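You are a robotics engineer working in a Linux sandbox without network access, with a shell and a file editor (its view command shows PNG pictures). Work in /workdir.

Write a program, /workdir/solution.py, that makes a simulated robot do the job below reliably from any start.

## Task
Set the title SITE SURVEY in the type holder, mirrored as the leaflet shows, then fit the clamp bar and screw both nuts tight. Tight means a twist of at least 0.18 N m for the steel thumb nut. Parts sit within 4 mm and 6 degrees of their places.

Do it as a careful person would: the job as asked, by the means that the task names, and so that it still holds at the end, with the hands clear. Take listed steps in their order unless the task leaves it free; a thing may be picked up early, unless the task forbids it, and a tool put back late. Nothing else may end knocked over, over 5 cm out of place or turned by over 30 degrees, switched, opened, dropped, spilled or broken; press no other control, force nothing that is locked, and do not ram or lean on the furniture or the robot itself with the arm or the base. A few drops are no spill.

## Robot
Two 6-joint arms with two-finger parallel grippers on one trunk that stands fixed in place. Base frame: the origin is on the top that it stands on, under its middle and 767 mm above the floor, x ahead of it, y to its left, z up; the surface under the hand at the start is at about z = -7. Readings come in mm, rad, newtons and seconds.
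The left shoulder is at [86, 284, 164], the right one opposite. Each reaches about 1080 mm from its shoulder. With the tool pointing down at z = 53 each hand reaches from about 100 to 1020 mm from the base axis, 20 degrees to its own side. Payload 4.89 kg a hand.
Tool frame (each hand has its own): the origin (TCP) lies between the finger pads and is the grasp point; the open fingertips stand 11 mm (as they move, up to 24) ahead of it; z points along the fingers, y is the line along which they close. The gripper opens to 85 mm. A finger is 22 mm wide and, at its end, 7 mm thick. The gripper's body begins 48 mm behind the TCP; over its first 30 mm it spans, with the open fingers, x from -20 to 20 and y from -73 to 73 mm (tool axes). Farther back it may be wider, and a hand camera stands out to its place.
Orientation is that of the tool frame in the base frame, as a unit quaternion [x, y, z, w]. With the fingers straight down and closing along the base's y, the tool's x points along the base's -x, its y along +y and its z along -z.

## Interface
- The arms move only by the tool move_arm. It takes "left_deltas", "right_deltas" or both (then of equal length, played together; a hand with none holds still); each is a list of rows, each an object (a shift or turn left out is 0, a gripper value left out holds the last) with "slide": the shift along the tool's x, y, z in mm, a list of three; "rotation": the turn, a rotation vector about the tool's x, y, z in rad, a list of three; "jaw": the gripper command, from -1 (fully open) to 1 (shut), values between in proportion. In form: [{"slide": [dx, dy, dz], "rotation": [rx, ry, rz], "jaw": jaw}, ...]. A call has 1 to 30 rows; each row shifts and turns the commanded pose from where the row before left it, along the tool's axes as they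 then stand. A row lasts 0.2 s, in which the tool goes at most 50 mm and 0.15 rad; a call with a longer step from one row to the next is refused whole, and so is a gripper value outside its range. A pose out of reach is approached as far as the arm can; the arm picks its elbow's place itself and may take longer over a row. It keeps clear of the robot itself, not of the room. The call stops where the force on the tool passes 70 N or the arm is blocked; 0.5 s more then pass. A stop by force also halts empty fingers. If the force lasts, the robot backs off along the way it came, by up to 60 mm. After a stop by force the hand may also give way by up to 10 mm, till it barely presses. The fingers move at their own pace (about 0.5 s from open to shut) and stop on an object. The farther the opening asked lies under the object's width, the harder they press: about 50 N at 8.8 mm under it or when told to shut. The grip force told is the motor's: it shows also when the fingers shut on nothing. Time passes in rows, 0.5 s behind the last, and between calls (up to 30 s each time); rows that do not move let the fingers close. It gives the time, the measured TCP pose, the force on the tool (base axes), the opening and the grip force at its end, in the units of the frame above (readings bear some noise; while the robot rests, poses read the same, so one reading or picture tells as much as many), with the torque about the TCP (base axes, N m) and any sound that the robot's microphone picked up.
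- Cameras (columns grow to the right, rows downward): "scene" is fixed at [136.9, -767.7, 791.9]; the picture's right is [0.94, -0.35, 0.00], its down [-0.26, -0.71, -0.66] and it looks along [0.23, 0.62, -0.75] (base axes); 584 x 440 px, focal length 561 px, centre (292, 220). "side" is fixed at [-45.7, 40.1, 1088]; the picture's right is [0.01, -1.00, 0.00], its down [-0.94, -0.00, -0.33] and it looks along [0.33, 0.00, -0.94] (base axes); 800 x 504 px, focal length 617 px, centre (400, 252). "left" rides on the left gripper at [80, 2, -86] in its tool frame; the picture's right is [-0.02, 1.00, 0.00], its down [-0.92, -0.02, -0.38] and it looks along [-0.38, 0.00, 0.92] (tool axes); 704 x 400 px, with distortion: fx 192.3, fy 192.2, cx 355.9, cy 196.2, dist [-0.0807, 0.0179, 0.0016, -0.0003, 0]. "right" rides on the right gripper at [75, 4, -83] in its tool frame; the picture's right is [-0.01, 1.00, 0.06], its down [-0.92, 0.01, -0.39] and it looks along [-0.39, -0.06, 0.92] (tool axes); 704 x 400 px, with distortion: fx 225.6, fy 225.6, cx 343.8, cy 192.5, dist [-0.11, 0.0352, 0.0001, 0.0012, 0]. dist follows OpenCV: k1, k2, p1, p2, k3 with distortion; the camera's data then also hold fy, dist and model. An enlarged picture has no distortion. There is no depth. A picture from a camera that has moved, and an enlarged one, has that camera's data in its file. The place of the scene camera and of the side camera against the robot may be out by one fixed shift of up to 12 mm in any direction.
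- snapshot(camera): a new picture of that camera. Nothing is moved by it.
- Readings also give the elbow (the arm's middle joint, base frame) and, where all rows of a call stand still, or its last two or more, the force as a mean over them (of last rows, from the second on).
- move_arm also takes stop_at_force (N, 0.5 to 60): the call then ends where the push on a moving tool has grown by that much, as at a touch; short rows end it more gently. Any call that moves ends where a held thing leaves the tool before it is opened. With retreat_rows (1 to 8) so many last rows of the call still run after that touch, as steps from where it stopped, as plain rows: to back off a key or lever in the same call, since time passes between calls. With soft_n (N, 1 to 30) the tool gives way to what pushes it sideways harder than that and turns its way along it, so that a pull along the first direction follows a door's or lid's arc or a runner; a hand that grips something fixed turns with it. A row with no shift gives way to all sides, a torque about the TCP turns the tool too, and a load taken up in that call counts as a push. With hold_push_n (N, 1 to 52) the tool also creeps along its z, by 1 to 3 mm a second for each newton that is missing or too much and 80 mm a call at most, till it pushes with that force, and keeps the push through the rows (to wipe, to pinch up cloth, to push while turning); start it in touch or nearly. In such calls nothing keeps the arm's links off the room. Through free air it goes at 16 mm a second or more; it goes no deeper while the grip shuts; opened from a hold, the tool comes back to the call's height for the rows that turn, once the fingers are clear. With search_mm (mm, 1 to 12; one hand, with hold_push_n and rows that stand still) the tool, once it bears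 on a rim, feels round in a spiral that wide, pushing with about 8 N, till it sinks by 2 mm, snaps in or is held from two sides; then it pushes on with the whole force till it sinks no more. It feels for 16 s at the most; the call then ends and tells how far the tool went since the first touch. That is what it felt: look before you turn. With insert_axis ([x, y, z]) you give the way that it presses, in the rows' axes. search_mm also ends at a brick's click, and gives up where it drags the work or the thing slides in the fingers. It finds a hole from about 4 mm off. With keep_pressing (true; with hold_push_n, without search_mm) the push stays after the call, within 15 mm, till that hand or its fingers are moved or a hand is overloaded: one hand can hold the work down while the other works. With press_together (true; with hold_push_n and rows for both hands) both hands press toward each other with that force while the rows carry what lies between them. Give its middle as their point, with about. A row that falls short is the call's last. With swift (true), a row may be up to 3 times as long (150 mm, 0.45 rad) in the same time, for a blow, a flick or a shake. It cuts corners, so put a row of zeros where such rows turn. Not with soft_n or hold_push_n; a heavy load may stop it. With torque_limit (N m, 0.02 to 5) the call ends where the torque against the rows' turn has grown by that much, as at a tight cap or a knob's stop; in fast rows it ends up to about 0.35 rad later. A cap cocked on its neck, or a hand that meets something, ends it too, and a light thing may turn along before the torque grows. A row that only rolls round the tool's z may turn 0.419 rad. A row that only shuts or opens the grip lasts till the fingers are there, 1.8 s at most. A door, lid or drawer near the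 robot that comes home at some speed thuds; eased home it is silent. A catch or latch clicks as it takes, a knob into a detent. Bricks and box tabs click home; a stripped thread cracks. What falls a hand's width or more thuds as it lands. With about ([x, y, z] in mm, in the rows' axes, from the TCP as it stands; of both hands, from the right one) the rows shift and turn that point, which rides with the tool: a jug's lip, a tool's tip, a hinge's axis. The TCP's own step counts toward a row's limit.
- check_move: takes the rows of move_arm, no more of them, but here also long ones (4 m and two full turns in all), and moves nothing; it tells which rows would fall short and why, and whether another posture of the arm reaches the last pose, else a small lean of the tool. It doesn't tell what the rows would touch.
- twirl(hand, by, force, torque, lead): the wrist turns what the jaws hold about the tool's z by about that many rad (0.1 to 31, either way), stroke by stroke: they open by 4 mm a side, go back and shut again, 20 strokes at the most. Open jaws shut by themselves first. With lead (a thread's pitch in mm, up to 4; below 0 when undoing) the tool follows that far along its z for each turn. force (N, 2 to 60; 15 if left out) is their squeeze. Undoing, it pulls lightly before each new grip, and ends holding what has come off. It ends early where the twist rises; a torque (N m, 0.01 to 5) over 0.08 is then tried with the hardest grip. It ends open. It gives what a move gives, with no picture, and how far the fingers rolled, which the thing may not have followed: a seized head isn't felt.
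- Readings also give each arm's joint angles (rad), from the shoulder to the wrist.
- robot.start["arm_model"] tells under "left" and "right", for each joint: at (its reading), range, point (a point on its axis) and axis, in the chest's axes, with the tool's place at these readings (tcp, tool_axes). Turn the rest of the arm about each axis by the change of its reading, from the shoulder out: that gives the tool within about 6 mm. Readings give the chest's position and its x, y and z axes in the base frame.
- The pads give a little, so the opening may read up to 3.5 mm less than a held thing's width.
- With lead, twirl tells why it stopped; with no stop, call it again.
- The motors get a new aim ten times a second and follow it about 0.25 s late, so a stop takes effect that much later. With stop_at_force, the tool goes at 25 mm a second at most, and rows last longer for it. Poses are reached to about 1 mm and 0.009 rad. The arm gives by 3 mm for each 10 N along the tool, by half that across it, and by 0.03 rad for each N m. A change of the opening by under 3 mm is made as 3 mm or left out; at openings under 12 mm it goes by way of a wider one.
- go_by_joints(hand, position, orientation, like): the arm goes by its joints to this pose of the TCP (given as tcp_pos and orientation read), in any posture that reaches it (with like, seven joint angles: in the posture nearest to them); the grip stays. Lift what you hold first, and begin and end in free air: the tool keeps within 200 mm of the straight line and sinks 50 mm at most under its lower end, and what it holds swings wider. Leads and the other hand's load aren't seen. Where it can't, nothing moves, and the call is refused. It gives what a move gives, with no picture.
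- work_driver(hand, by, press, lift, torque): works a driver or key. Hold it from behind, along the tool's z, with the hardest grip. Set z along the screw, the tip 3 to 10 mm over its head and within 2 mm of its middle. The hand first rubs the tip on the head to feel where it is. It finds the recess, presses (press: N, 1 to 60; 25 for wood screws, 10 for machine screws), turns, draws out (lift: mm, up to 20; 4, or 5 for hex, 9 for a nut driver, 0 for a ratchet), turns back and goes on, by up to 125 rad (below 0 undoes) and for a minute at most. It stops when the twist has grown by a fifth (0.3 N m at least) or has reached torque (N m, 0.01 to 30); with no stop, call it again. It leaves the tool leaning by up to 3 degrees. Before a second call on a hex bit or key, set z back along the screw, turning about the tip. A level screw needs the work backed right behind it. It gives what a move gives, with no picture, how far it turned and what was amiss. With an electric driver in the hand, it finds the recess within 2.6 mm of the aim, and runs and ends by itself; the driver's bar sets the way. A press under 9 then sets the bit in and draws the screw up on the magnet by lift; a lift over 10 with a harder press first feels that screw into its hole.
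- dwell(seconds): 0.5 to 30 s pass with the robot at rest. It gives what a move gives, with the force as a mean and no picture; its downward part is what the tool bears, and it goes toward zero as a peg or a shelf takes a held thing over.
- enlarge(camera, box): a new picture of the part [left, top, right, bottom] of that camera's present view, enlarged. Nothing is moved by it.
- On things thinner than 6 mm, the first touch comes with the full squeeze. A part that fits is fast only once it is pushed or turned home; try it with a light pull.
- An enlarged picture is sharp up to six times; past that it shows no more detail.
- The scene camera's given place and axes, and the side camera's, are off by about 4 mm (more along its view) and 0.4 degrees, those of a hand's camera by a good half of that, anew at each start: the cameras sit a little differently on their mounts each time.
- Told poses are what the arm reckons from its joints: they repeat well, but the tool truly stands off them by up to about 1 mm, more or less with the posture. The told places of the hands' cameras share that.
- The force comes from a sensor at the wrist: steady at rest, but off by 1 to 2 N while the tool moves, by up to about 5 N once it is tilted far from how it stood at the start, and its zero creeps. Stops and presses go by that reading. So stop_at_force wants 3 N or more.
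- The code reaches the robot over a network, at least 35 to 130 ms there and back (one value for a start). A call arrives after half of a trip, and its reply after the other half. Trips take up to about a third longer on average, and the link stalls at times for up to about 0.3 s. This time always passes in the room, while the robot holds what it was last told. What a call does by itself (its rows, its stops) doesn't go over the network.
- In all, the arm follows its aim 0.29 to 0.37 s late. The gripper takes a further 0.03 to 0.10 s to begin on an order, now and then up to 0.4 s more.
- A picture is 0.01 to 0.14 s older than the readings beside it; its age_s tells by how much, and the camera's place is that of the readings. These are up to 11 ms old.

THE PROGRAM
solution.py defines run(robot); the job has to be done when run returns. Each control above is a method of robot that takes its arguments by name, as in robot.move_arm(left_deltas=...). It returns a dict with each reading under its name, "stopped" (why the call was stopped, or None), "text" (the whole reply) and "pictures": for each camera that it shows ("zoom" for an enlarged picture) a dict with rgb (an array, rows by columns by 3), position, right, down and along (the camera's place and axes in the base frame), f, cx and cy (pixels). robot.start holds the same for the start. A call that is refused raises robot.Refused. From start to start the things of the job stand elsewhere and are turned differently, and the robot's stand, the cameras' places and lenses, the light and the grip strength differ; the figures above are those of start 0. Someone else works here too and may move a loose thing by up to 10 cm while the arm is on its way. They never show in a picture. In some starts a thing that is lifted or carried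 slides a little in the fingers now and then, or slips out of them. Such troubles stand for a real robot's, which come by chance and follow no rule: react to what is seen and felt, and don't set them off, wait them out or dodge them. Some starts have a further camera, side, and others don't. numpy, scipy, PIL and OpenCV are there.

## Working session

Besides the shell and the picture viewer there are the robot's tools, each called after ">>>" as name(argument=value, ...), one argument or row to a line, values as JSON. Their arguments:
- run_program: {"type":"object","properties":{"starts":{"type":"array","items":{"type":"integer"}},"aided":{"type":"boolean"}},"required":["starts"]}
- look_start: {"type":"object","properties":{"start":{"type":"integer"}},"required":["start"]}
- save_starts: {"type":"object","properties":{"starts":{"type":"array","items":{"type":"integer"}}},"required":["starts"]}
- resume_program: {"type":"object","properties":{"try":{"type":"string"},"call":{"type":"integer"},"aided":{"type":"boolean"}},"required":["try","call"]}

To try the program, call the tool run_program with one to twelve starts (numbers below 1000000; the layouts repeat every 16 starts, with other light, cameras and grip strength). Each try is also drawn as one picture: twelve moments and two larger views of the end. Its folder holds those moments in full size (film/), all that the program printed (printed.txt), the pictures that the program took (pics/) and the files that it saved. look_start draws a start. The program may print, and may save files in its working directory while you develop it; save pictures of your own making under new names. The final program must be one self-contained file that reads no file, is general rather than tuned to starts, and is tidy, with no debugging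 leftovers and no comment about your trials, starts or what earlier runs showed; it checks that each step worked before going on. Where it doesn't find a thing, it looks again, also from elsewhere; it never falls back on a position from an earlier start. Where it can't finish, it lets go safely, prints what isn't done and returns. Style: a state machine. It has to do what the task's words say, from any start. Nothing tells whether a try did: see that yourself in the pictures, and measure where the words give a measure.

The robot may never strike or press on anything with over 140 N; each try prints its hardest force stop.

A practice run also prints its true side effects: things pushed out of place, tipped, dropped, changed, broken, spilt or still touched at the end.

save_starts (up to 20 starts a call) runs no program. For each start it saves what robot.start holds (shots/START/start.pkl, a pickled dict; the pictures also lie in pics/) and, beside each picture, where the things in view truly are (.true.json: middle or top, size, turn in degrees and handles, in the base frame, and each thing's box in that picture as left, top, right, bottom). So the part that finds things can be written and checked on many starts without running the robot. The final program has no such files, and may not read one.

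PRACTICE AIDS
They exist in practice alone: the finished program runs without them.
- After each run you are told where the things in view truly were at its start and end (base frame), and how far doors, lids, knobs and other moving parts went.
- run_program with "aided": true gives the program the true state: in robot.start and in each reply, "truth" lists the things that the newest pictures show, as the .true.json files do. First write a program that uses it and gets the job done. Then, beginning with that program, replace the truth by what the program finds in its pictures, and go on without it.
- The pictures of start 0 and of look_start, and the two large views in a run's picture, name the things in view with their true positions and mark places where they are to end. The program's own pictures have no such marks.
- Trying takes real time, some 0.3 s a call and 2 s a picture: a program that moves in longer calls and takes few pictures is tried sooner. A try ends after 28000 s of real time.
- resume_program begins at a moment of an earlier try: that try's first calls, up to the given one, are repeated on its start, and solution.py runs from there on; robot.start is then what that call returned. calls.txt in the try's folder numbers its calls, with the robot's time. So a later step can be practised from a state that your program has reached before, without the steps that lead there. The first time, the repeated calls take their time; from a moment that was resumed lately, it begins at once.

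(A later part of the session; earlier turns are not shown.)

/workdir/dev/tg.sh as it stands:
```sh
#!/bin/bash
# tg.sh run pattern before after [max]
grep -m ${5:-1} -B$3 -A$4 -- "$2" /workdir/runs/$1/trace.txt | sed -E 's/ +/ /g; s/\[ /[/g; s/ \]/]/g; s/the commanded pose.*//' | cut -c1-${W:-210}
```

```bash
cd /workdir/dev; W=200 ./tg.sh 020_start10 "FIT_BAR 11" 12 50 75
```

```text
 841.0 PICK 11 call 626 cpu 116
 841.0 grasp 'bar' at [465.2 -327.7 17.5] yaw 19.2 up [-0.08 0.02 1.] sc 0.964 score 0.75 right rest None lean 5 roll 115 play 14 room 25.00 rough 0.00
 845.2 mv l 11 [329.4 450.3 297.6] err [0.6 0.3 2.4 0.46 -0.23 0.] F [-0.1 -0.5 0.1]
 849.3 mv r 16 [472.8 -329.7 86.4] err [1.01 -1.1 0.46 -0.11 0.14 0.29] F [-0.2 -0.7 0.2]
 849.3 locate #146 [170, 171] 'bar' at [467.3 -327.3 17.3] yaw 19.1 up [-0.08 0.03 1.] sc 0.964 score 0.63 [2.13 -0.21 0. 0.48 -0.07 -0.09]
 849.3 track #147 [170, 171] 'bar' 0.62 [2.08 -0.28 -0. 0.06 0. -0.06]
 850.9 mv r 1 [471.6 -329.1 67.3] err [0.08 0.41 -0.42 0.05 0.22 0.23] F [0.4 -0.3 0.2]
 852.8 mv r 6 [470.1 -329.8 42.2] err [0.75 0.08 -0.27 0.03 -0.18 -0.04] F [-0.1 0. 0.8]
 854.0 mv r 2 [470. -329.8 42.4] err [0.72 0.19 -0.46 0.03 -0.18 -0.04] F [0.1 -0.2 0.8]
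 855.1 mv r 2 [469.8 -329. 42.] err [-0.1 0.09 -0.06 0.03 -0.17 -0.2] F [0.4 -0.8 0.4]
 856.5 grip 0.54 12.90
 858.1 mv r 4 [469.5 -328.9 86.6] err [-0.18 0.22 0.42 -0. -0. 0.] F [0.2 -0.4 -1.1] off [331.94 -151.07 40.52]
 858.1 FIT_BAR 11 call 638 cpu 116
 864.5 mv r 27 [437.8 35.8 87.3] top 88 err [-0.1 0.19 0.92 0.05 -0.15 0.1] F [0.3 -0.6 -1.5] off [-0.15 0.19 41.08]
 864.5 refit #148 [172, 173] 'bar' 0.90 [1.17 0.04 0.51 1.71 0.06 -0.05]
 864.5 load firm True [-1.6 -1.3 24.3] tilt 1.54
 864.5 locate #149 [172, 173] 'holder' at [451.4 44.1 14.3] yaw -61.4 up [0. 0. 1.] sc 0.964 score 0.87 [-1.01 -0.42 0. -0. 0. -0.06]
 864.5 track #150 [172, 173] 'holder' 0.86 [-1.01 -0.4 0. 0. 0. -0.05]
 864.5 refit #151 [172, 173] 'holder' 0.89 [-0.02 -0. 0. 0. 0. -0.]
 867.7 mv r 6 [437.8 37.6 64.6] err [-0.33 -0.49 -2.56 0.84 -0.58 0.12] F [0.5 0.1 5.8] off [0.98 0.74 18.88]
 868.9 mv r 2 [437.7 38.6 63.3] err [-0.76 0.44 -1.28 0.51 0.28 0.12] F [0.4 0.1 9.] off [-0.14 0.63 17.55]
 870.0 mv r 2 [437.5 38.3 63.1] err [-0.45 0.27 -1.07 -0.1 -0.11 -0.] F [0. -0.5 10.2] off [-0.33 0.54 17.34]
 871.2 mv r 2 [437.2 38.2 63.1] err [-0.14 0.33 -1.06 -0.19 -0.25 0.11] F [1. -1. 10.7] off [-0.43 0.31 17.35]
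 872.4 mv r 2 [437.5 38.4 63.2] err [-0.49 0.36 -1.17 -0.18 0.22 -0.25] F [-0.1 -1.5 11.5] off [-0.48 0.4 17.44]
 873.6 mv r 2 [437. 38. 63.] err [0.13 0.25 -0.95 -0.24 -0.03 -0.26] F [-0.3 0. 12.9] off [-0.4 -0.09 17.24]
 874.8 mv r 2 [437.3 38.2 63.] err [-0.23 0.28 -0.96 -0.24 -0.03 -0.37] F [-0.2 -1.9 13.6] off [-0.43 0.28 17.24]
 876.0 mv r 2 [437. 37.8 63.] err [0.23 0.07 -0.95 -0.27 -0.39 0.11] F [-0.6 0.4 15.3] off [-0.23 0.02 17.25]
 877.7 call 651 move_arm stopped in row 5 (right hand): the force on the tool changed by as much as was asked; 
 877.7 touch True [-0.51 -0.03 17.85] [0.5 -0.7 1.2]
 883.9 call 652 move_arm the right tool went since the first touch: [-0.9, -2.4, -10.0] | stopped in row 3 (right hand): it sank and bears again, or is held from two sides; 
 883.9 !! FIT_BAR: the clamp bar does not go over the studs.
 883.9 at right [436. 35. 53.] lean 3 roll -11 gap 12.90 F [-0.2 -0.2 0.3] off [2.86 -3.58 7.57]
 883.9 RECOVER 11 call 652 cpu 117
 885.2 mv r 3 [435.4 34.5 90.3] err [0.24 -0.01 -0.34 0. 0. -0.] F [0.7 -0.3 -1.7] off [2.85 -3.81 44.57]
 885.2 PUT_DOWN 11 call 653 cpu 117
 887.8 mv r 4 [298. 20.7 76.8] err [0.43 0.31 0.27 0.07 0.06 -0.07] F [0.8 -0.7 -1.4] off [-51.63 -130.41 31.05]
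 887.8 refit #152 [174, 175] 'bar' 0.42 [-1.4 0.48 0.2 -0.23 -0.25 0.56]
 887.8 locate #153 [174, 175] 'bar' at [296.8 19.2 57.6] yaw -58.6 up [0. 0.01 1.] sc 0.964 score 0.69 [-0.62 -2.56 9.1 0.65 -0.09 1.35]
 887.8 load firm False [1.2 -0.6 19.2] tilt 2.52
 890.6 mv r 7 [301.1 21.7 43.3] err [0.17 0.34 -0.36 0.06 -0.15 0.02] F [0.1 -0.8 -0.8] off [-51.68 -130.01 2.66]
 893.8 call 659 move_arm stopped in row 13 (right hand): the force on the tool changed by as much as was asked; 
 893.8 touch True [-0.2 0.12 14.96] [0.2 -0.9 1.2]
 895.2 grip 21.54 21.30
 896.5 mv r 3 [302.4 22.3 77.2] err [0.42 0. -0.42 0.47 0. 0.01] F [0.4 -0.6 -0.4]
 896.5 RECHECK 11 call 661 cpu 119
 897.9 mv r 2 [342.2 -53.1 77.8] err [-0.13 0.02 -0.1 0.18 0.18 0.33] F [0. -0.7 0.4]
 901.2 mv r 11 [342.4 -52.8 78.] err [0.14 0.46 -0.3 0.3 -0.41 0.12] F [0. -0.6 0.5]
 903.3 mv r 4 [256.1 94.3 77.2] err [0.93 -0.93 0.5 -0.05 -0.51 -0.01] F [0.3 -0.3 0.1]
 906.5 mv r 11 [257.4 93.7 77.3] err [0.01 -0.16 0.4 -0.06 -0.25 -0.17] F [0.5 -0.5 -0.1]
 906.5 locate #154 [176, 177, 178, 179] 'bar' at [300.7 24.1 7.3] yaw -61.4 up [-0. 0.03 1.] sc 0.964 score 0.74 [-2.75 3.03 -5.39 1.73 0.03 -1.4]
 906.5 locate #155 [176, 177, 178, 179] 'bar' at [302.7 20.5 7.3] yaw -61.4 up [0. 0.03 1.] sc 0.964 score 0.75 [4.1 0.01 0.02 -0.02 -0.09 -0.01]
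 927.0 mv r 6 [492.4 -30.5 76.4] err [-0.25 -0.26 0.79 0.11 0.03 0.12] F [-0.4 0.2 -0.3]
 930.4 mv r 11 [492.4 -30.5 76.1] err [-0.26 0.25 1.09 0.06 0.1 0.22] F [0.3 -0.5 -0.2]
 932.4 mv r 4 [410. 118.8 77.6] err [0.39 -0.67 -0.41 0. 0. -0.31] F [0.6 -1. 0.1]
 935.7 mv r 11 [410.2 118.5 77.5] err [0.56 0.05 -0.31 -0.13 0.1 -0.17] F [0.6 -0.6 -0.1]
 935.7 locate #156 [180, 181, 182, 183] 'holder' at [451.3 44.3 12.2] yaw -61.5 up [0. 0. 1.] sc 0.964 score 0.68 [-0.27 -0. -0. -0. -0. -0.13]
 935.7 CHOOSE 11 call 685 cpu 139
 935.7 PICK 11 call 685 cpu 139
 935.7 grasp 'bar' at [302.7 20.5 7.3] yaw -61.4 up [0. 0.03 1.] sc 0.964 score 0.79 right rest None lean 2 roll -18 play 14 room 25.00 rough 0.00
 938.7 mv r 4 [299.6 18.4 76.7] err [-0.36 -0.42 0.27 0.08 -0.15 -0.05] F [0.5 -0.6 0.1]
 938.7 locate #157 [184, 185] 'bar' at [301.7 22.2 7.3] yaw -61.6 up [0.01 0.03 1.] sc 0.964 score 0.81 [-1.95 -0.09 -0. -0. -0.26 -0.11]
 938.7 track #158 [184, 185] 'bar' 0.82 [-2.04 -0.09 -0. -0. -0. 0.04]
 940.2 mv r 1 [298. 20.1 56.2] err [0.75 -0.18 0.74 0.14 0.1 -0.01] F [0.6 -0.4 0.4]
 942.0 mv r 5 [299.5 20.6 32.5] err [-0.1 -0.44 -0.52 0.16 -0.01 -0.01] F [0.5 -0.5 0.6]
 943.2 mv r 2 [299.5 20.6 32.2] err [-0.09 -0.44 -0.22 0.16 -0.01 -0.01] F [0.4 -0.5 0.2]
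 944.5 grip 0.54 12.90
 946.1 mv r 4 [299.9 20.5 77.9] err [-0.41 -0.33 -0.69 0. 0. -0.] F [0.7 -0.7 -1.6] off [-51.65 -126.87 31.58]
 946.1 FIT_BAR 11 call 694 cpu 139
 947.8 mv r 4 [437.5 36. 88.] err [-0.43 -0.36 0.39 -0.39 -0.05 -0.09] F [-0.2 -0.7 -1.4] off [0.13 0.46 41.61]
 947.8 refit #159 [186, 187] 'bar' 0.89 [-1.29 -0.69 0.43 -0.46 0.01 0.07]
 947.8 load firm True [-1.4 1.8 24.5] tilt 0.51
 947.8 locate #160 [186, 187] 'holder' at [451.3 44. 14.3] yaw -61.3 up [0. 0. 1.] sc 0.964 score 0.86 [0.32 -0.19 0. 0. 0. 0.16]
 947.8 track #161 [186, 187] 'holder' 0.85 [0.16 -0.21 0. 0. 0. 0.14]
 947.8 refit #162 [186, 187] 'holder' 0.88 [-0.11 0.03 0. 0. 0. 0.02]
 951.1 mv r 6 [437.8 35.3 65.8] err [-0.16 0.25 -3.56 0.61 -0.27 0.11] F [-1.1 0.1 6.2] off [0.1 0.29 19.84]
 952.2 mv r 2 [437.4 35.6 62.9] err [0.07 0.71 -0.66 0.55 -0.05 -0.23] F [-1.4 0.2 9.] off [-0.39 -0.05 16.93]
 953.4 mv r 2 [437.7 35.2 63.] err [-0. 0.22 -0.76 0.3 0. -0.23] F [-2.4 0.2 9.] off [-0.05 -0.01 17.04]
 955.5 call 702 move_arm stopped in row 7 (right hand): the force on the tool changed by as much as was asked; 
 955.5 touch True [0.09 0.69 15.75] [-0.1 -0.3 2.]
 966.2 call 703 move_arm the right tool went since the first touch: [-1.0, -0.1, -8.6] | stopped in row 3 (right hand): it sank and bears again, or is held from two sides; 
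 966.2 !! FIT_BAR: the clamp bar does not go over the studs.
 966.2 at right [437. 35. 53.] lean 1 roll -9 gap 12.90 F [-0.2 -0.2 0.8] off [-0.14 -1.64 7.2]
 966.2 RECOVER 11 call 703 cpu 140
 967.6 mv r 3 [436.6 34.9 88.9] err [0.36 -0.03 -0.01 0. 0. 0.] F [0.5 -0.4 -1.7] off [-0.11 -2. 42.9]
 967.6 PUT_DOWN 11 call 704 cpu 140
 970.1 mv r 4 [299.1 17.7 77.1] err [0.34 0.14 0.16 0.06 0.06 -0.08] F [0.7 -0.4 -0.9] off [-51.34 -130.1 31.14]
 970.1 refit #163 [188, 189] 'bar' 0.38 [1.23 1.28 -0.12 1.68 0.1 0.39]
 970.1 locate #164 [188, 189] 'bar' at [301.3 19.8 48.9] yaw -58.7 up [0. 0.3 0.95] sc 0.964 score 0.42 [0.92 4.17 0.78 17.69 -0.03 1.23]
 972.8 mv r 6 [299.6 18. 48.5] err [-0.25 0.15 -0.24 0.06 0.06 -0.08] F [0.5 -0.8 -0.9] off [-51.36 -129.51 2.54]
 977.0 call 710 move_arm stopped in row 18 (right hand): the force on the tool changed by as much as was asked; 
 977.0 touch True [0.54 0.15 9.04] [0.4 -1. 1.]
 978.3 grip 21.54 21.30
 979.9 mv r 4 [299.1 18.2 76.4] err [0.07 0.43 -0.11 0.5 -0.1 -0.] F [0.4 -0.6 -0.1]
 979.9 RECHECK 11 call 712 cpu 142
 982.0 mv r 2 [342.4 -53. 72.2] err [0.34 0.38 -0.39 0.4 -0.11 0.02] F [0. -0.7 0.3]
 985.3 mv r 11 [342.5 -53. 71.9] err [0.32 -0.26 -0.09 -0.01 -0.51 0.07] F [0. -0.4 -0.2]
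 987.2 mv r 4 [257.6 94. 71.9] err [0.31 -0.11 -0.09 -0.25 -0.39 0.1] F [0.3 -0.5 -0.3]
 995.7 mv r 33 [257.8 94.5 71.8] err [0.28 -0.68 0.01 0.11 0.02 0.14] F [0.7 -0.3 -0.2]
 995.7 locate #165 [190, 191, 192, 193] 'bar' at [302.7 17.7 7.1] yaw -60.5 up [0. 0.02 1.] sc 0.964 score 0.70 [3.5 0.81 0.27 1.05 -0.22 -0.53]
 995.7 locate #166 [190, 191, 192, 193] 'bar' at [301.9 19.3 7.1] yaw -60.5 up [-0. 0. 1.] sc 0.964 score 0.74 [-1.82 -0.04 0.01 -0.89 0.23 -0.04]
1014.9 mv r 6 [491.6 -31.5 78.1] err [-0.21 1.25 -0.91 -0.11 0.23 0.24] F [0.4 -0.6 0.5]
1018.2 mv r 11 [491.4 -30.1 77.5] err [-0.15 0.44 -0.31 0. 0.16 -0.12] F [0.3 -0.8 0.6]
1020.1 mv r 4 [409.4 119.3 77.1] err [-0.34 1.16 0.09 0.2 0.3 -0.13] F [0.1 -0.4 -0.2]
1023.5 mv r 11 [410.5 118.7 76.5] err [0.05 -0.04 0.69 -0.11 0.02 -0.13] F [0.9 -0.6 0.3]
1023.5 locate #167 [194, 195, 196, 197] 'holder' at [453.5 40.4 12.2] yaw -61.4 up [0. 0. 1.] sc 0.964 score 0.71 [4.47 0.27 0. 0. 0. -0.02]
1023.5 CHOOSE 11 call 737 cpu 161
1023.5 PICK 11 call 737 cpu 161
1023.5 grasp 'bar' at [301.9 19.3 7.1] yaw -60.5 up [-0. 0. 1.] sc 0.964 score 0.81 right rest None lean 0 roll -16 play 14 room 25.00 rough 0.00
1029.2 mv r 17 [300.4 18.9 76.3] err [-0.73 0.43 0.5 -0.09 -0.35 -0.03] F [0.5 -0.2 0.3]
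1029.2 locate #168 [198, 199] 'bar' at [301.6 19.5 7.1] yaw -60.3 up [-0. 0. 1.] sc 0.964 score 0.75 [-0.35 -0.07 -0. 0. 0. 0.15]
1029.2 track #169 [198, 199] 'bar' 0.75 [-0.35 -0.07 -0. 0. 0. 0.15]
1030.7 mv r 1 [299.8 18.9 56.7] err [-0.23 0.38 0.1 -0.12 -0.23 0.] F [0.1 -0.2 0.4]
1032.4 mv r 5 [299.6 18.7 31.7] err [0.11 0.29 0.1 -0.2 0.1 0.] F [0.3 -0.5 0.4]
1033.8 grip 0.54 12.90
1035.2 mv r 3 [299.4 18.4 76.7] err [0.19 -0.12 -0. -0. -0. 0.] F [0.2 -0.8 -1.8] off [-54.33 -128.96 30.64]
1035.2 FIT_BAR 11 call 745 cpu 161
1036.9 mv r 4 [438.7 32.6 87.9] err [-0.02 -0.02 0.17 -0.07 0.07 -0.08] F [0.3 -0.5 -1.2] off [-0.03 -0.02 41.83]
1036.9 refit #170 [200, 201] 'bar' 0.90 [1.04 -0.43 0.61 0.99 -0.08 -0.16]
1036.9 load firm True [-1.7 -1.4 24.] tilt 1.14
1036.9 locate #171 [200, 201] 'holder' at [453.1 40.6 14.3] yaw -61.3 up [0. 0. 1.] sc 0.964 score 0.84 [-0.35 -0.3 0. 0. 0. 0.08]
1036.9 track #172 [200, 201] 'holder' 0.83 [-0.35 -0.3 -0. 0. 0. 0.08]
1036.9 refit #173 [200, 201] 'holder' 0.86 [-0.02 0.01 0. 0. 0. -0.]
1040.5 call 750 move_arm stopped in row 6 (right hand): the force on the tool changed by as much as was asked; 
1040.5 !! FIT_BAR: the right arm stopped: stopped in row 6 (right hand): the force on the tool changed by as much as was asked; 
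1040.5 at right [439. 34. 66.] lean 1 roll -8 gap 12.90 F [0.1 -0.4 1.4] off [0.5 0.31 20.33]
1040.5 RECOVER 11 call 750 cpu 162
1041.6 mv r 2 [438.4 33.5 87.] err [0.62 -0.11 0.55 -0.25 0.05 -0.] F [0.3 -0.3 -1.9] off [0.47 -0.35 41.52]
1041.6 PUT_DOWN 11 call 751 cpu 162
1044.3 mv r 4 [298. 19.7 77.2] err [0.64 -0.5 -0.4 -0.57 0.34 -0.12] F [0.4 -0.3 -1.1] off [-55.31 -130.46 31.69]
1044.3 refit #174 [202, 203] 'bar' 0.86 [-1.45 -0. 0.69 -0.42 -0.07 0.4]
1044.3 load firm True [-1.8 0.1 23.3] tilt 0.79
1046.6 mv r 6 [299. 19.1 47.6] err [-0.17 -0.03 -0.51 -0.13 0.28 -0.03] F [0.4 -0.2 -0.9] off [-55.52 -129.62 2.81]
1050.4 call 757 move_arm stopped in row 16 (right hand): the force on the tool changed by as much as was asked; 
1050.4 touch True [-0.13 0.25 10.61] [0.1 -0.3 0.2]
1051.8 grip 21.54 21.30
1053.3 mv r 4 [299.8 18.1 76.8] err [0.38 -1.2 -0.11 -0. -0. 0.] F [0.4 -0.7 0.]
1053.3 RECHECK 11 call 759 cpu 163
1054.7 mv r 2 [342.6 -52.7 73.3] err [-0.62 0.2 0.05 -0.11 -0.4 -0.05] F [0.6 -0.1 0.]
1058.0 mv r 11 [342.6 -53. 73.] err [0.04 -0.44 0.35 0.2 -0.1 -0.15] F [0.2 -0.6 0.2]
1060.0 mv r 4 [256.6 93.8 72.9] err [-0.36 0.57 0.45 0.15 0.45 -0.1] F [0.2 -0.6 0.]
1063.3 mv r 11 [256.9 93.6 73.1] err [-0.39 -0.06 0.25 -0.22 -0.05 -0.17] F [0.5 -0.3 -0.4]
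1063.3 locate #175 [204, 205, 206, 207] 'bar' at [300.2 20.4 7.1] yaw -60.4 up [0. 0. 1.] sc 0.964 score 0.77 [0.12 0.47 -1.28 0.17 -0.04 -0.46]
1063.3 locate #176 [204, 205, 206, 207] 'bar' at [300.9 19.1 6.8] yaw -60.4 up [0. 0.01 1.] sc 0.964 score 0.65 [1.43 0.05 -0.28 0.14 0.03 0.04]
1085.4 mv r 6 [493.8 -34.4 76.3] err [-0.04 0.58 0.89 -0. -0.23 -0.29] F [0.1 -0.7 -0.2]
1093.9 mv r 33 [493.6 -34.3 76.2] err [-0.48 -0.24 0.99 0.08 0.24 0.28] F [0.1 -0.4 0.3]
1096.0 mv r 4 [412.3 115.4 77.] err [0.36 -0.11 0.19 0.07 -0.09 0.25] F [0.1 -0.9 -0.2]
1104.5 mv r 33 [412.8 115.1 76.5] err [0.45 -0.21 0.69 -0.11 0.02 0.3] F [0.5 -0.5 -0.1]
1104.5 locate #177 [208, 209, 210, 211] 'holder' at [453.4 40.3 12.2] yaw -61.4 up [0. 0. 1.] sc 0.964 score 0.60 [0.4 0.19 -0. 0. -0. -0.1]
1104.5 CHOOSE 11 call 785 cpu 185
1104.5 PICK 11 call 785 cpu 185
1104.5 grasp 'bar' at [300.2 20.4 7.1] yaw -60.4 up [0. 0. 1.] sc 0.964 score 0.80 right rest None lean 0 roll -16 play 14 room 25.00 rough 0.00
1110.2 mv r 17 [298.3 19.7 76.7] err [-0.24 0.3 0.08 -0.06 -0.19 0.28] F [1. -0.5 -0.2]
1110.2 locate #178 [212, 213] 'bar' at [300. 20.3 7.1] yaw -60.4 up [0. 0. 1.] sc 0.964 score 0.82 [-0. -0.18 -0. 0. 0. 0.06]
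1110.2 track #179 [212, 213] 'bar' 0.82 [-0.01 -0.18 -0. 0. 0. 0.06]
1111.7 mv r 1 [298.6 19.8 56.6] err [-0.67 0.25 0.18 -0.06 -0.19 0.2] F [0. -0.8 0.2]
1113.4 mv r 5 [298.3 19.3 32.2] err [-0.09 -0.02 -0.42 -0.06 -0.19 0.2] F [0.3 -0.3 0.]
1114.8 grip 0.54 12.90
1116.4 mv r 4 [298.3 19.1 77.1] err [0.05 -0.09 0.1 0. 0. -0.] F [0. -0.1 -2.] off [-55.78 -129.79 30.52]
1116.4 FIT_BAR 11 call 793 cpu 186
1118.1 mv r 4 [439.5 32.3 87.8] err [-0.39 -0.27 0.78 0.01 -0.05 -0.18] F [0.4 -0.7 -1.4] off [0.27 0.42 41.22]
1118.1 refit #180 [214, 215] 'bar' 0.88 [1.15 -0. 0.62 1. -0.07 -0.14]
1118.1 load firm True [-1.9 -1.1 24.5] tilt 1.28
1118.1 locate #181 [214, 215] 'holder' at [451.4 44.3 14.3] yaw -61.3 up [-0. 0. 1.] sc 0.964 score 0.86 [-4.47 0.07 0. -0. 0. 0.08]
1118.1 track #182 [214, 215] 'holder' 0.84 [-0.66 0.1 0. 0. -0. 0.11]
1118.1 refit #183 [214, 215] 'holder' 0.87 [0.01 0. 0. 0. 0. -0.]
1121.8 call 798 move_arm stopped in row 6 (right hand): the force on the tool changed by as much as was asked; 
1121.8 !! FIT_BAR: the right arm stopped: stopped in row 6 (right hand): the force on the tool changed by as much as was asked; 
1121.8 at right [439. 35. 66.] lean 1 roll -9 gap 12.90 F [0.2 -0.2 1.6] off [0.39 0.56 20.12]
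1121.8 RECOVER 11 call 798 cpu 187
1122.9 mv r 2 [438.7 34.4 88.9] err [0.62 0.11 0.2 -0.83 0.02 -0.01] F [0.2 -0.3 -1.] off [-0.22 -0.07 42.9]
1122.9 PUT_DOWN 11 call 799 cpu 187
1125.3 mv r 3 [317.6 18.9 77.3] err [1.26 -0.75 0.03 -0.3 -0.09 0.03] F [0.6 -0.6 -1.] off [-45.05 -113.58 31.3]
< truncated lines 174-578 >
...2 up [0. 0. 1.] sc 0.964 score 0.84 [3.73 0.07 0. 0. -0. 0.09]
1883.8 track #264 [382, 383] 'holder' 0.85 [0.43 0.06 0. 0. 0. 0.08]
1883.8 refit #265 [382, 383] 'holder' 0.87 [-0.3 -0.01 0. 0. 0. -0.]
1886.9 mv r 6 [435.6 35.8 62.6] err [0.06 -0.36 -0.09 0.21 -0. -0.21] F [0.3 -1. -1.2] off [0.48 -0.05 16.39]
1888.0 mv r 2 [435.6 35.8 62.7] err [0.06 -0.36 -0.19 0.21 -0. -0.21] F [0.3 -1. -1.4] off [0.48 -0.05 16.49]
1889.2 mv r 2 [435.4 36.6 62.6] err [-0.15 0.44 -0.09 0.21 -0. -0.21] F [0.5 -1.2 -1.4] off [-0.32 0.16 16.39]
1890.4 mv r 2 [435.3 36.6 62.7] err [-0.06 0.49 -0.19 0.21 -0. -0.21] F [0.7 -0.9 -1.] off [-0.37 0.07 16.49]
1891.6 mv r 2 [435.4 36.4 62.4] err [-0.05 0.26 0.11 -0.37 -0.04 0.26] F [0.8 -0.7 -1.5] off [-0.47 0.07 16.17]
1892.8 mv r 2 [435.3 36.4 62.3] err [0.04 0.31 0.21 -0.37 -0.04 0.26] F [0.8 -0.6 -1.7] off [-0.52 -0.02 16.07]
1893.9 mv r 2 [435.4 35.9 63.1] err [0.19 -0.17 -0.59 0.21 -0. -0.21] F [1. -0.5 -1.7] off [0.29 -0.18 16.89]
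1895.1 mv r 2 [435.4 35.8 62.9] err [0.24 -0.26 -0.39 0.18 0.11 -0.21] F [0.8 -0.6 -1.7] off [0.36 -0.29 16.68]
1896.2 mv r 2 [435.4 35.8 62.7] err [0.24 -0.26 -0.19 0.18 0.11 -0.21] F [0.8 -0.4 -1.2] off [0.36 -0.29 16.48]
1897.4 mv r 2 [435.3 36.6 62.7] err [-0.06 0.49 -0.19 0.18 0.11 0.26] F [0.5 -0.7 -1.4] off [-0.37 -0.01 16.48]
1899.4 call 1340 move_arm stopped in row 7 (right hand): the force on the tool changed by as much as was asked; 
1899.4 touch True [0.02 0.76 14.28] [0.4 -0.7 0.6]
1905.7 call 1341 move_arm the right tool went since the first touch: [0.5, -2.3, -7.9] | stopped in row 3 (right hand): it sank and bears again, or is held from two sides; 
1905.7 !! FIT_BAR: the clamp bar does not go over the studs.
1905.7 at right [436. 35. 52.] lean 3 roll -10 gap 12.90 F [0.4 0.3 1.1] off [3.52 -0.3 6.01]
1905.7 RECOVER 11 call 1341 cpu 378
1907.0 mv r 3 [436. 34.4 94.7] err [0.14 -0.28 -0.22 0.08 0.14 -0.] F [1.4 -0.8 -1.9] off [3.84 -0.52 48.6]
1907.0 PUT_DOWN 11 call 1342 cpu 378
1909.5 mv r 3 [317.1 39.5 77.5] err [0.23 -0.18 0.02 0.21 -0.01 -0.29] F [1.3 -0.3 -1.3] off [-59.87 -102.11 31.29]
1909.5 refit #266 [384, 385] 'bar' 0.87 [-1.31 -0.77 0.52 -0.79 0.07 -0.41]
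1909.5 load firm True [-1.8 -0. 24.3] tilt 1.07
1911.8 mv r 6 [318.1 38.3 48.6] err [0.27 -0.44 -0.63 -0.07 0.25 0.12] F [0.4 -0.4 -1.] off [-59.76 -102.31 2.92]
1915.8 call 1348 move_arm stopped in row 17 (right hand): the force on the tool changed by as much as was asked; 
1915.8 touch True [-0.32 0.18 9.82] [0.6 -1. 0.2]
1917.2 grip 21.54 21.30
1918.9 mv r 4 [317.7 37.7 77.3] err [-0.04 -0.71 -0.51 -0.33 -0.09 -0.11] F [0.5 -0.9 -1.]
1918.9 RECHECK 11 call 1350 cpu 379
1920.9 mv r 2 [362.3 -34.1 72.3] err [-0.1 -0.64 0.27 -0.07 -0.14 -0.08] F [0.7 -0.2 -0.1]
1924.2 mv r 11 [362.5 -33.7 72.2] err [0.44 -0.49 0.37 -0.21 -0.15 -0.12] F [0.8 -0.5 -0.1]
1926.2 mv r 4 [277.4 113.7 72.5] err [-0.08 0.16 0.07 0. 0. -0.12] F [1.2 -0.8 -0.3]
1929.6 mv r 11 [277.7 113.5 72.5] err [0.03 0.22 0.07 -0.02 0.11 -0.22] F [0.7 -0.6 0.3]
1929.6 locate #267 [386, 387, 388, 389] 'bar' at [321.2 38.6 7.2] yaw -60.0 up [0. 0.01 1.] sc 0.964 score 0.75 [1.97 0.64 -0.37 0.52 -0.07 0.22]
1929.6 locate #268 [386, 387, 388, 389] 'bar' at [321.2 38.6 7.2] yaw -60.0 up [0. 0.01 1.] sc 0.964 score 0.75 [0.01 -0. -0.01 -0.06 0. 0.]
1950.7 mv r 6 [492.7 -31.7 76.8] err [0.86 0.59 0.39 0.45 -0.35 0.05] F [1.1 -0.4 0.4]
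1954.0 mv r 11 [491.9 -31.2 77.2] err [0.11 -0.05 -0.01 0.32 -0. -0.19] F [0.8 -0.6 -0.3]
1956.0 mv r 4 [410.1 117.9 77.2] err [-0.2 0.11 -0.01 0.05 -0.25 0.15] F [1. -0.9 -0.4]
1959.3 mv r 11 [410.1 117.8 76.8] err [0.08 0.11 0.39 0.24 0.08 0.16] F [0.8 -0.5 -0.1]
1959.3 locate #269 [390, 391, 392, 393] 'holder' at [453. 39.6 12.2] yaw -61.2 up [0. 0. 1.] sc 0.964 score 0.68 [4.18 0.04 -0. 0. 0. -0.02]
1959.3 CHOOSE 11 call 1374 cpu 399
1959.3 PICK 11 call 1374 cpu 399
1959.3 grasp 'bar' at [321.2 38.6 7.2] yaw -60.0 up [0. 0.01 1.] sc 0.964 score 0.80 right rest None lean 0 roll -16 play 14 room 25.00 rough 0.00
1962.8 mv r 6 [318.8 37.7 76.5] err [-0.06 0.32 0.39 -0.04 -0.12 -0.28] F [1. -0.6 -0.1]
1962.8 locate #270 [394, 395] 'bar' at [320. 40.6 7.2] yaw -60.0 up [0. 0.01 1.] sc 0.964 score 0.83 [-2.31 -0.02 -0. 0. 0. 0.06]
1962.8 track #271 [394, 395] 'bar' 0.85 [-2.29 -0.02 -0. 0. 0. 0.06]
1964.4 mv r 1 [317.9 38.7 57.1] err [0.36 -0.62 -0.21 0.05 0.02 -0.08] F [0.6 -0.4 0.4]
1966.5 mv r 6 [317.7 38.9 31.2] err [0.65 -0.32 0.69 0.05 0.02 -0.08] F [0.2 -0.5 0.3]
1967.6 mv r 2 [318.8 39. 32.3] err [-0.37 -0.78 -0.41 -0.06 -0.01 -0.08] F [0.9 -0.2 -0.1]
1968.8 mv r 2 [318.4 39.8 32.3] err [-0.42 0.11 -0.41 -0.06 -0.01 -0.08] F [0.5 -0.5 -0.2]
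1970.2 grip 0.54 12.90
1971.7 mv r 4 [318.4 39.5 77.5] err [0.1 -0.17 -0.2 0. 0. -0.] F [0.7 -0.5 -1.5] off [-64.61 -101.69 30.94]
1971.7 FIT_BAR 11 call 1384 cpu 400
1973.2 mv r 3 [439.2 31.3 87.9] err [0.01 -0.68 0.67 -0.16 -0.05 0.12] F [0.3 -0.3 -1.4] off [0.59 0.02 41.33]
1973.2 refit #272 [396, 397] 'bar' 0.91 [0.97 0.07 0.6 0.79 -0.12 0.01]
1973.2 load firm True [-1.6 -1. 24.5] tilt 0.81
1973.2 locate #273 [396, 397] 'holder' at [450.8 43.4 14.3] yaw -61.2 up [0. 0. 1.] sc 0.964 score 0.87 [-4.38 -0.11 -0. 0. 0. 0.01]
1973.2 track #274 [396, 397] 'holder' 0.85 [-0.78 -0.07 -0. 0. 0. 0.02]
1973.2 refit #275 [396, 397] 'holder' 0.86 [0.01 -0.01 0. 0. 0. 0.]
1976.5 mv r 6 [439. 33.5 62.3] err [-0.56 -0.32 -0.03 0.38 -0.14 0.24] F [0. -1. -1.3] off [0.55 0.64 16.32]
1977.6 mv r 2 [438.9 33.3 63.3] err [-0.37 -0.44 -1.02 0.38 -0.14 0.13] F [0.2 -0.2 -1.4] off [0.67 0.46 17.32]
1978.8 mv r 2 [437.9 33.5 62.] err [0.4 0.21 0.29 -0.26 0.05 0.13] F [0.3 -0.4 -1.2] off [-0.36 -0.43 16.]
1979.9 mv r 2 [437.8 33.5 62.5] err [0.49 0.26 -0.21 -0.26 0.05 0.13] F [0.5 -0.6 -1.8] off [-0.41 -0.52 16.5]
1981.1 mv r 2 [438.7 33.7 62.6] err [-0.39 0.01 -0.32 -0.26 0.05 0.13] F [0.6 -0.5 -1.4] off [-0.15 0.37 16.6]
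1982.3 mv r 2 [438.5 33.7 62.4] err [-0.22 0.1 -0.12 0.27 0.3 -0.12] F [-0.1 -1. -0.6] off [0.05 0.05 16.41]
1985.4 call 1395 move_arm stopped in row 13 (right hand): the force on the tool changed by as much as was asked; 
1985.4 touch True [-0.55 0.2 8.61] [0.7 -0.4 -1.2]
1994.7 call 1396 move_arm the right tool went since the first touch: [-0.6, 0.8, -2.9] | stopped in row 3 (right hand): it sank and bears again, or is held from two sides; 
1994.7 !! FIT_BAR: the clamp bar does not go over the studs.
1994.7 at right [437. 35. 51.] lean 1 roll -7 gap 12.90 F [1. -0.7 -0.5] off [-0.94 -0.31 5.13]
1994.7 RECOVER 11 call 1396 cpu 401
1996.0 mv r 3 [437.3 34.2 89.4] err [0.3 -0.51 0.52 -0.5 0.09 -0.7] F [0.3 -0.5 -2.] off [-0.73 -0.65 43.42]
1996.0 PUT_DOWN 11 call 1397 cpu 401
1998.4 mv r 3 [318.5 39.4 77.6] err [0.37 -0.68 -0.3 -0.19 0.19 -0.31] F [0.9 -0.5 -1.4] off [-63. -102.3 31.6]
1998.4 refit #276 [398, 399] 'bar' 0.83 [-1.04 0.03 0.25 0.45 -0.55 -1.55]
1998.4 load firm True [-1.5 0.1 24.3] tilt 2.17
2000.7 mv r 6 [319.7 38.4 48.3] err [0.1 -0.75 -0.26 0.03 -0.36 -0.32] F [0.6 -0.6 -1.3] off [-62.83 -101.7 2.56]
2004.8 call 1403 move_arm stopped in row 17 (right hand): the force on the tool changed by as much as was asked; 
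2004.8 touch True [-0.49 -0.19 9.75] [0.5 -1. 0.2]
2006.2 grip 21.54 21.30
2007.5 mv r 3 [319.9 38.9 77.1] err [0.4 -0.09 -0.41 0.36 -0.02 0.15] F [0.8 -0.5 -0.3]
2007.5 RECHECK 11 call 1405 cpu 402
2008.9 mv r 2 [362.2 -33.5 73.1] err [0.18 -0.19 -0.6 -0.14 0.07 0.04] F [0.2 -0.5 0.3]
2012.2 mv r 11 [362.2 -33.1 73.] err [0.13 0.06 -0.5 0.2 -0.1 0.05] F [0.2 -0.1 -0.3]
2014.1 mv r 4 [275.9 113.6 72.5] err [0.57 -0.48 0. 0.17 -0.38 -0.16] F [0.6 -0.8 -0.1]
2017.4 mv r 11 [276.3 113.3 72.5] err [0.24 0.13 0. 0.05 -0.22 -0.16] F [0.7 -1. -0.1]
2017.4 locate #277 [400, 401, 402, 403] 'bar' at [320.4 38. 7.3] yaw -60.5 up [0. 0.04 1.] sc 0.964 score 0.74 [2.23 0.22 -0.22 2.48 -0.05 -0.84]
2017.4 locate #278 [400, 401, 402, 403] 'bar' at [320.3 38. 7.4] yaw -60.5 up [-0. 0.03 1.] sc 0.964 score 0.71 [0.01 -0.13 0.11 -0.57 0.05 0.03]
2040.0 mv r 6 [494.1 -34.7 76.7] err [-0.29 -0.84 0.49 -0.06 0.22 -0.27] F [0.6 -0.5 -0.3]
2043.3 mv r 11 [493.7 -34.2 76.9] err [0.21 -0.17 0.29 -0.04 0.16 -0.08] F [0.5 -0.7 -0.3]
2045.3 mv r 4 [411.3 114.9 77.5] err [-0.34 0.38 -0.31 -0.02 0.16 0.28] F [0.9 -0.5 -0.4]
2048.8 mv r 11 [411.8 114.6 77.4] err [-0.03 -0.08 -0.21 0.11 0.01 -0.02] F [0.8 -0.7 -0.1]
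2048.8 locate #279 [404, 405, 406, 407] 'holder' at [452.8 39.5 12.2] yaw -61.5 up [-0. 0. 1.] sc 0.964 score 0.63 [0.78 -0.18 0. -0. 0. -0.25]
2048.8 CHOOSE 11 call 1429 cpu 424
2048.8 PICK 11 call 1429 cpu 424
2048.8 grasp 'bar' at [320.4 38. 7.3] yaw -60.5 up [0. 0.04 1.] sc 0.964 score 0.80 right rest None lean 2 roll -17 play 14 room 25.00 rough 0.00
2051.8 mv r 3 [315.8 35.3 76.4] err [0.31 -0.15 0.43 0.2 -0.18 -0.07] F [0.8 -0.3 -0.1]
2051.8 locate #280 [408, 409] 'bar' at [319.1 39.9 7.3] yaw -60.4 up [-0. 0.04 1.] sc 0.964 score 0.80 [-2.24 -0.2 0. 0. 0.04 0.14]
2051.8 track #281 [408, 409] 'bar' 0.79 [-2.19 -0.2 -0. -0. 0.01 0.11]
2053.4 mv r 1 [315.8 37.9 56.5] err [-0.31 -0.05 0.37 0.01 0.12 0.04] F [0.3 -0.5 0.]
2055.2 mv r 5 [316.8 38.1 31.4] err [-0.19 -0.36 0.49 0.01 0.12 0.04] F [1. -0.8 0.4]
2056.6 grip 0.54 12.90
2058.0 mv r 3 [317.1 37.9 76.8] err [-0.18 -0.32 -0.29 0.08 0.14 -0.] F [0.7 -0.6 -1.5] off [-63.76 -102.32 31.12]
2058.0 FIT_BAR 11 call 1437 cpu 424
2059.5 mv r 3 [439.6 31.3 87.8] err [-0.79 -0.54 -0.02 -0.15 -0.04 -0.22] F [0.1 -0.8 -1.7] off [0.44 0.81 42.02]
2059.5 refit #282 [410, 411] 'bar' 0.88 [1.13 -1.04 0.35 -1.31 -0.11 -0.08]
2059.5 load firm True [-1. -0.8 24.] tilt 1.34
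2059.5 locate #283 [410, 411] 'holder' at [452.6 40.1 14.3] yaw -61.2 up [-0. 0. 1.] sc 0.964 score 0.84 [-0.62 0.07 0. 0. -0. 0.25]
2059.5 track #284 [410, 411] 'holder' 0.84 [-0.62 0.07 0. 0. 0. 0.25]
2059.5 refit #285 [410, 411] 'holder' 0.86 [-0.03 -0.01 0. 0. 0. 0.]
2063.1 call 1442 move_arm stopped in row 6 (right hand): the force on the tool changed by as much as was asked; 
2063.1 !! FIT_BAR: the right arm stopped: stopped in row 6 (right hand): the force on the tool changed by as much as was asked; 
2063.1 at right [439. 34. 66.] lean 2 roll -9 gap 12.90 F [0.3 -0.2 1.1] off [0.1 0.85 20.81]
2063.1 RECOVER 11 call 1442 cpu 425
2064.2 mv r 2 [438.3 33.2 87.3] err [0.51 -0.07 0.4 -0.7 0.41 0.01] F [0.8 -0.5 -1.6] off [-0.23 0.11 41.89]
2064.2 PUT_DOWN 11 call 1443 cpu 425
2066.7 mv r 3 [317.6 39.2 76.9] err [0.96 -0.19 -0.21 -0.16 -0.07 0.13] F [0.5 -0.2 -1.4] off [-63.6 -102.64 31.49]
2066.7 refit #286 [412, 413] 'bar' 0.88 [-0.62 0.12 0.39 -0.69 -0.35 -0.09]
2066.7 load firm True [-1.2 -0.1 23.6] tilt 2.08
2069.0 mv r 6 [318.1 38.1 47.8] err [0.55 -0.57 -0.52 -0.02 0.08 0.11] F [0.6 -0.5 -0.9] off [-63.15 -102.32 2.8]
2072.9 call 1449 move_arm stopped in row 17 (right hand): the force on the tool changed by as much as was asked; 
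2072.9 touch True [0.3 0.22 10.6] [-0.2 -0.4 0.8]
2074.3 grip 21.54 21.30
2075.8 mv r 4 [317.6 37.2 77.1] err [0.12 -0.47 -0.24 -0.62 0.08 -0.57] F [0.8 -0.5 -0.4]
2075.8 RECHECK 11 call 1451 cpu 426
2077.8 mv r 2 [362.6 -34.1 72.6] err [0.18 -0.5 0.74 -0.36 0. -0.01] F [0.4 0. -0.2]
2081.1 mv r 11 [362.6 -33.8 72.4] err [0.26 0. 0.94 -0.05 -0.1 -0.31] F [0.5 -0.5 -0.6]
2083.2 mv r 4 [277.8 113.7 73.2] err [-0.13 0.34 0.14 -0.12 -0.19 -0.01] F [0.7 0.1 -0.2]
2086.5 mv r 11 [278.1 113.6 73.4] err [-0.11 0.09 -0.06 0.14 -0.09 0.09] F [0.6 -0.9 -0.1]
2086.5 locate #287 [414, 415, 416, 417] 'bar' at [321.7 38.6 6.6] yaw -60.0 up [-0. 0.02 1.] sc 0.964 score 0.73 [1.97 0.6 -1.7 1.05 0.13 0.18]
2086.5 locate #288 [414, 415, 416, 417] 'bar' at [321.6 38.6 6.6] yaw -60.0 up [-0. 0.02 1.] sc 0.964 score 0.72 [-0.06 -0. -0. -0.09 0.04 0.]
2108.3 mv r 6 [494.3 -34.1 77.3] err [0.88 -0.19 -0.11 0.23 -0.23 0.03] F [0.1 -0.4 -0.4]
2111.6 mv r 11 [493.6 -34.2 77.6] err [-0.07 -0.18 -0.41 0.32 -0.17 -0.07] F [0.4 -0.5 -0.4]
2113.7 mv r 4 [411.4 114.6 77.3] err [-0.03 0.32 -0.11 0.18 0.14 -0.16] F [0.8 -0.8 0.1]
2117.2 mv r 11 [411.7 114.3 77.2] err [0.05 0.18 -0.01 0.11 -0.02 -0.26] F [0.7 -0.5 -0.5]
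2117.2 locate #289 [418, 419, 420, 421] 'holder' at [453. 39.7 12.2] yaw -61.3 up [-0. 0. 1.] sc 0.964 score 0.71 [0.59 0.19 0. 0. -0. -0.13]
2117.2 CHOOSE 11 call 1475 cpu 447
2117.2 PICK 11 call 1475 cpu 447
2117.2 grasp 'bar' at [321.6 38.6 6.6] yaw -60.0 up [-0. 0.02 1.] sc 0.964 score 0.76 right rest None lean 1 roll -16 play 14 room 25.00 rough 0.00
2122.9 mv r 17 [319.8 37.1 76.4] err [-0.82 -0.19 -0.07 0.18 0.02 0.16] F [0.3 -0.2 -0.4]
2122.9 locate #290 [422, 423] 'bar' at [320.8 40.8 6.7] yaw -59.9 up [-0. 0.02 1.] sc 0.964 score 0.84 [-2.31 0.35 -0. 0. 0.01 0.13]
2122.9 track #291 [422, 423] 'bar' 0.83 [-2.29 0.35 -0. -0. 0. 0.12]
2124.4 mv r 1 [318.3 39.3 56.4] err [0.07 0.13 -0.07 0.26 0.16 0.17] F [0.4 -0.2 -0.1]
2126.5 mv r 6 [318.5 39.6 31.1] err [0.17 0.21 0.24 0.15 0.13 0.17] F [0.7 -0.4 0.]
2127.8 grip 0.54 12.90
2129.2 mv r 3 [318.7 39.5 76.9] err [-0.27 -0.15 -0.7 -0.14 0.08 0.] F [0.3 -0.6 -1.8] off [-64.31 -100.61 30.91]
2129.2 FIT_BAR 11 call 1483 cpu 448
2130.7 mv r 3 [438.8 32.1 88.1] err [-0.72 -0.02 -0.07 -0.07 0.02 -0.01] F [0.4 -0.4 -1.5] off [-0.02 0.71 42.07]
2130.7 refit #292 [424, 425] 'bar' 0.89 [0.94 -0.57 0.64 0.5 -0.3 -0.1]
2130.7 load firm True [-1.6 -1.1 23.9] tilt 0.63
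2130.7 locate #293 [424, 425] 'holder' at [450.7 43.3 14.3] yaw -61.2 up [-0. 0. 1.] sc 0.964 score 0.86 [-4.28 -0.29 -0. 0. 0. 0.13]
2130.7 track #294 [424, 425] 'holder' 0.83 [-0.64 -0.25 0. 0. -0. 0.17]
2130.7 refit #295 [424, 425] 'holder' 0.86 [0.02 0. -0. 0. 0. 0.]
2133.9 mv r 6 [438.1 33.3 61.9] err [-0.07 0.04 -0.2 0.12 -0.04 -0.07] F [0.3 -0.4 -1.8] off [0.03 0.09 16.49]
2136.8 call 1489 move_arm stopped in row 11 (right hand): the force on the tool changed by as much as was asked; 
2136.8 touch True [-0.56 0.07 9.59] [-0.1 -0.5 -0.8]
2144.6 call 1490 move_arm the right tool went since the first touch: [-1.0, 0.3, -3.0] | stopped in row 3 (right hand): it sank and bears again, or is held from two sides; 
2144.6 !! FIT_BAR: the clamp bar does not go over the studs.
2144.6 at right [436. 34. 51.] lean 1 roll -10 gap 12.90 F [1. -0.2 0.] off [-0.59 -0.72 5.35]
2144.6 GIVE_UP 11 call 1490 cpu 449
2144.6 PUT_DOWN 11 call 1490 cpu 449
2147.1 mv r 3 [318.1 40. 75.9] err [0.19 0. 0.82 0.17 -0.27 -0.21] F [0.8 -0.6 -1.4] off [-63.71 -101.65 30.5]
2147.1 refit #296 [426, 427] 'bar' 0.29 [-1.13 1.08 0.01 -0.05 -0.28 -0.03]
2149.4 mv r 6 [318.2 39.7 47.4] err [0.26 -0.31 0.32 0.29 -0.24 -0.21] F [0.4 -0.2 -1.] off [-63.34 -101.72 2.]
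2153.2 call 1496 move_arm stopped in row 16 (right hand): the force on the tool changed by as much as was asked; 
2153.2 touch True [0.22 0.31 10.88] [0.3 -0.6 0.1]
2154.5 grip 21.54 21.30
2156.1 mv r 4 [318.1 40.2 78.3] err [0.62 0.45 -0.7 0. 0. -0.] F [0.6 -0.4 -0.7]
2156.1 LEAVE 11 call 1498 cpu 450
2159.4 mv r 12 [328.3 -448.9 301.4] err [1.7 1.1 -1.4 -0. 0.34 0.34] F [0.5 -0.5 -0.5]
2159.4 !! Not in place: clamp bar, thumb nut, thumb nut
```

```bash
cd /workdir/dev; cat tg.sh; python3 fv.py 020_start10 151 156 c2 | tail -3
```

```text
#!/bin/bash
# tg.sh run pattern before after [max]
grep -m ${5:-1} -B$3 -A$4 -- "$2" /workdir/runs/$1/trace.txt | sed -E 's/ +/ /g; s/\[ /[/g; s/ \]/]/g; s/the commanded pose.*//' | cut -c1-${W:-210}
```

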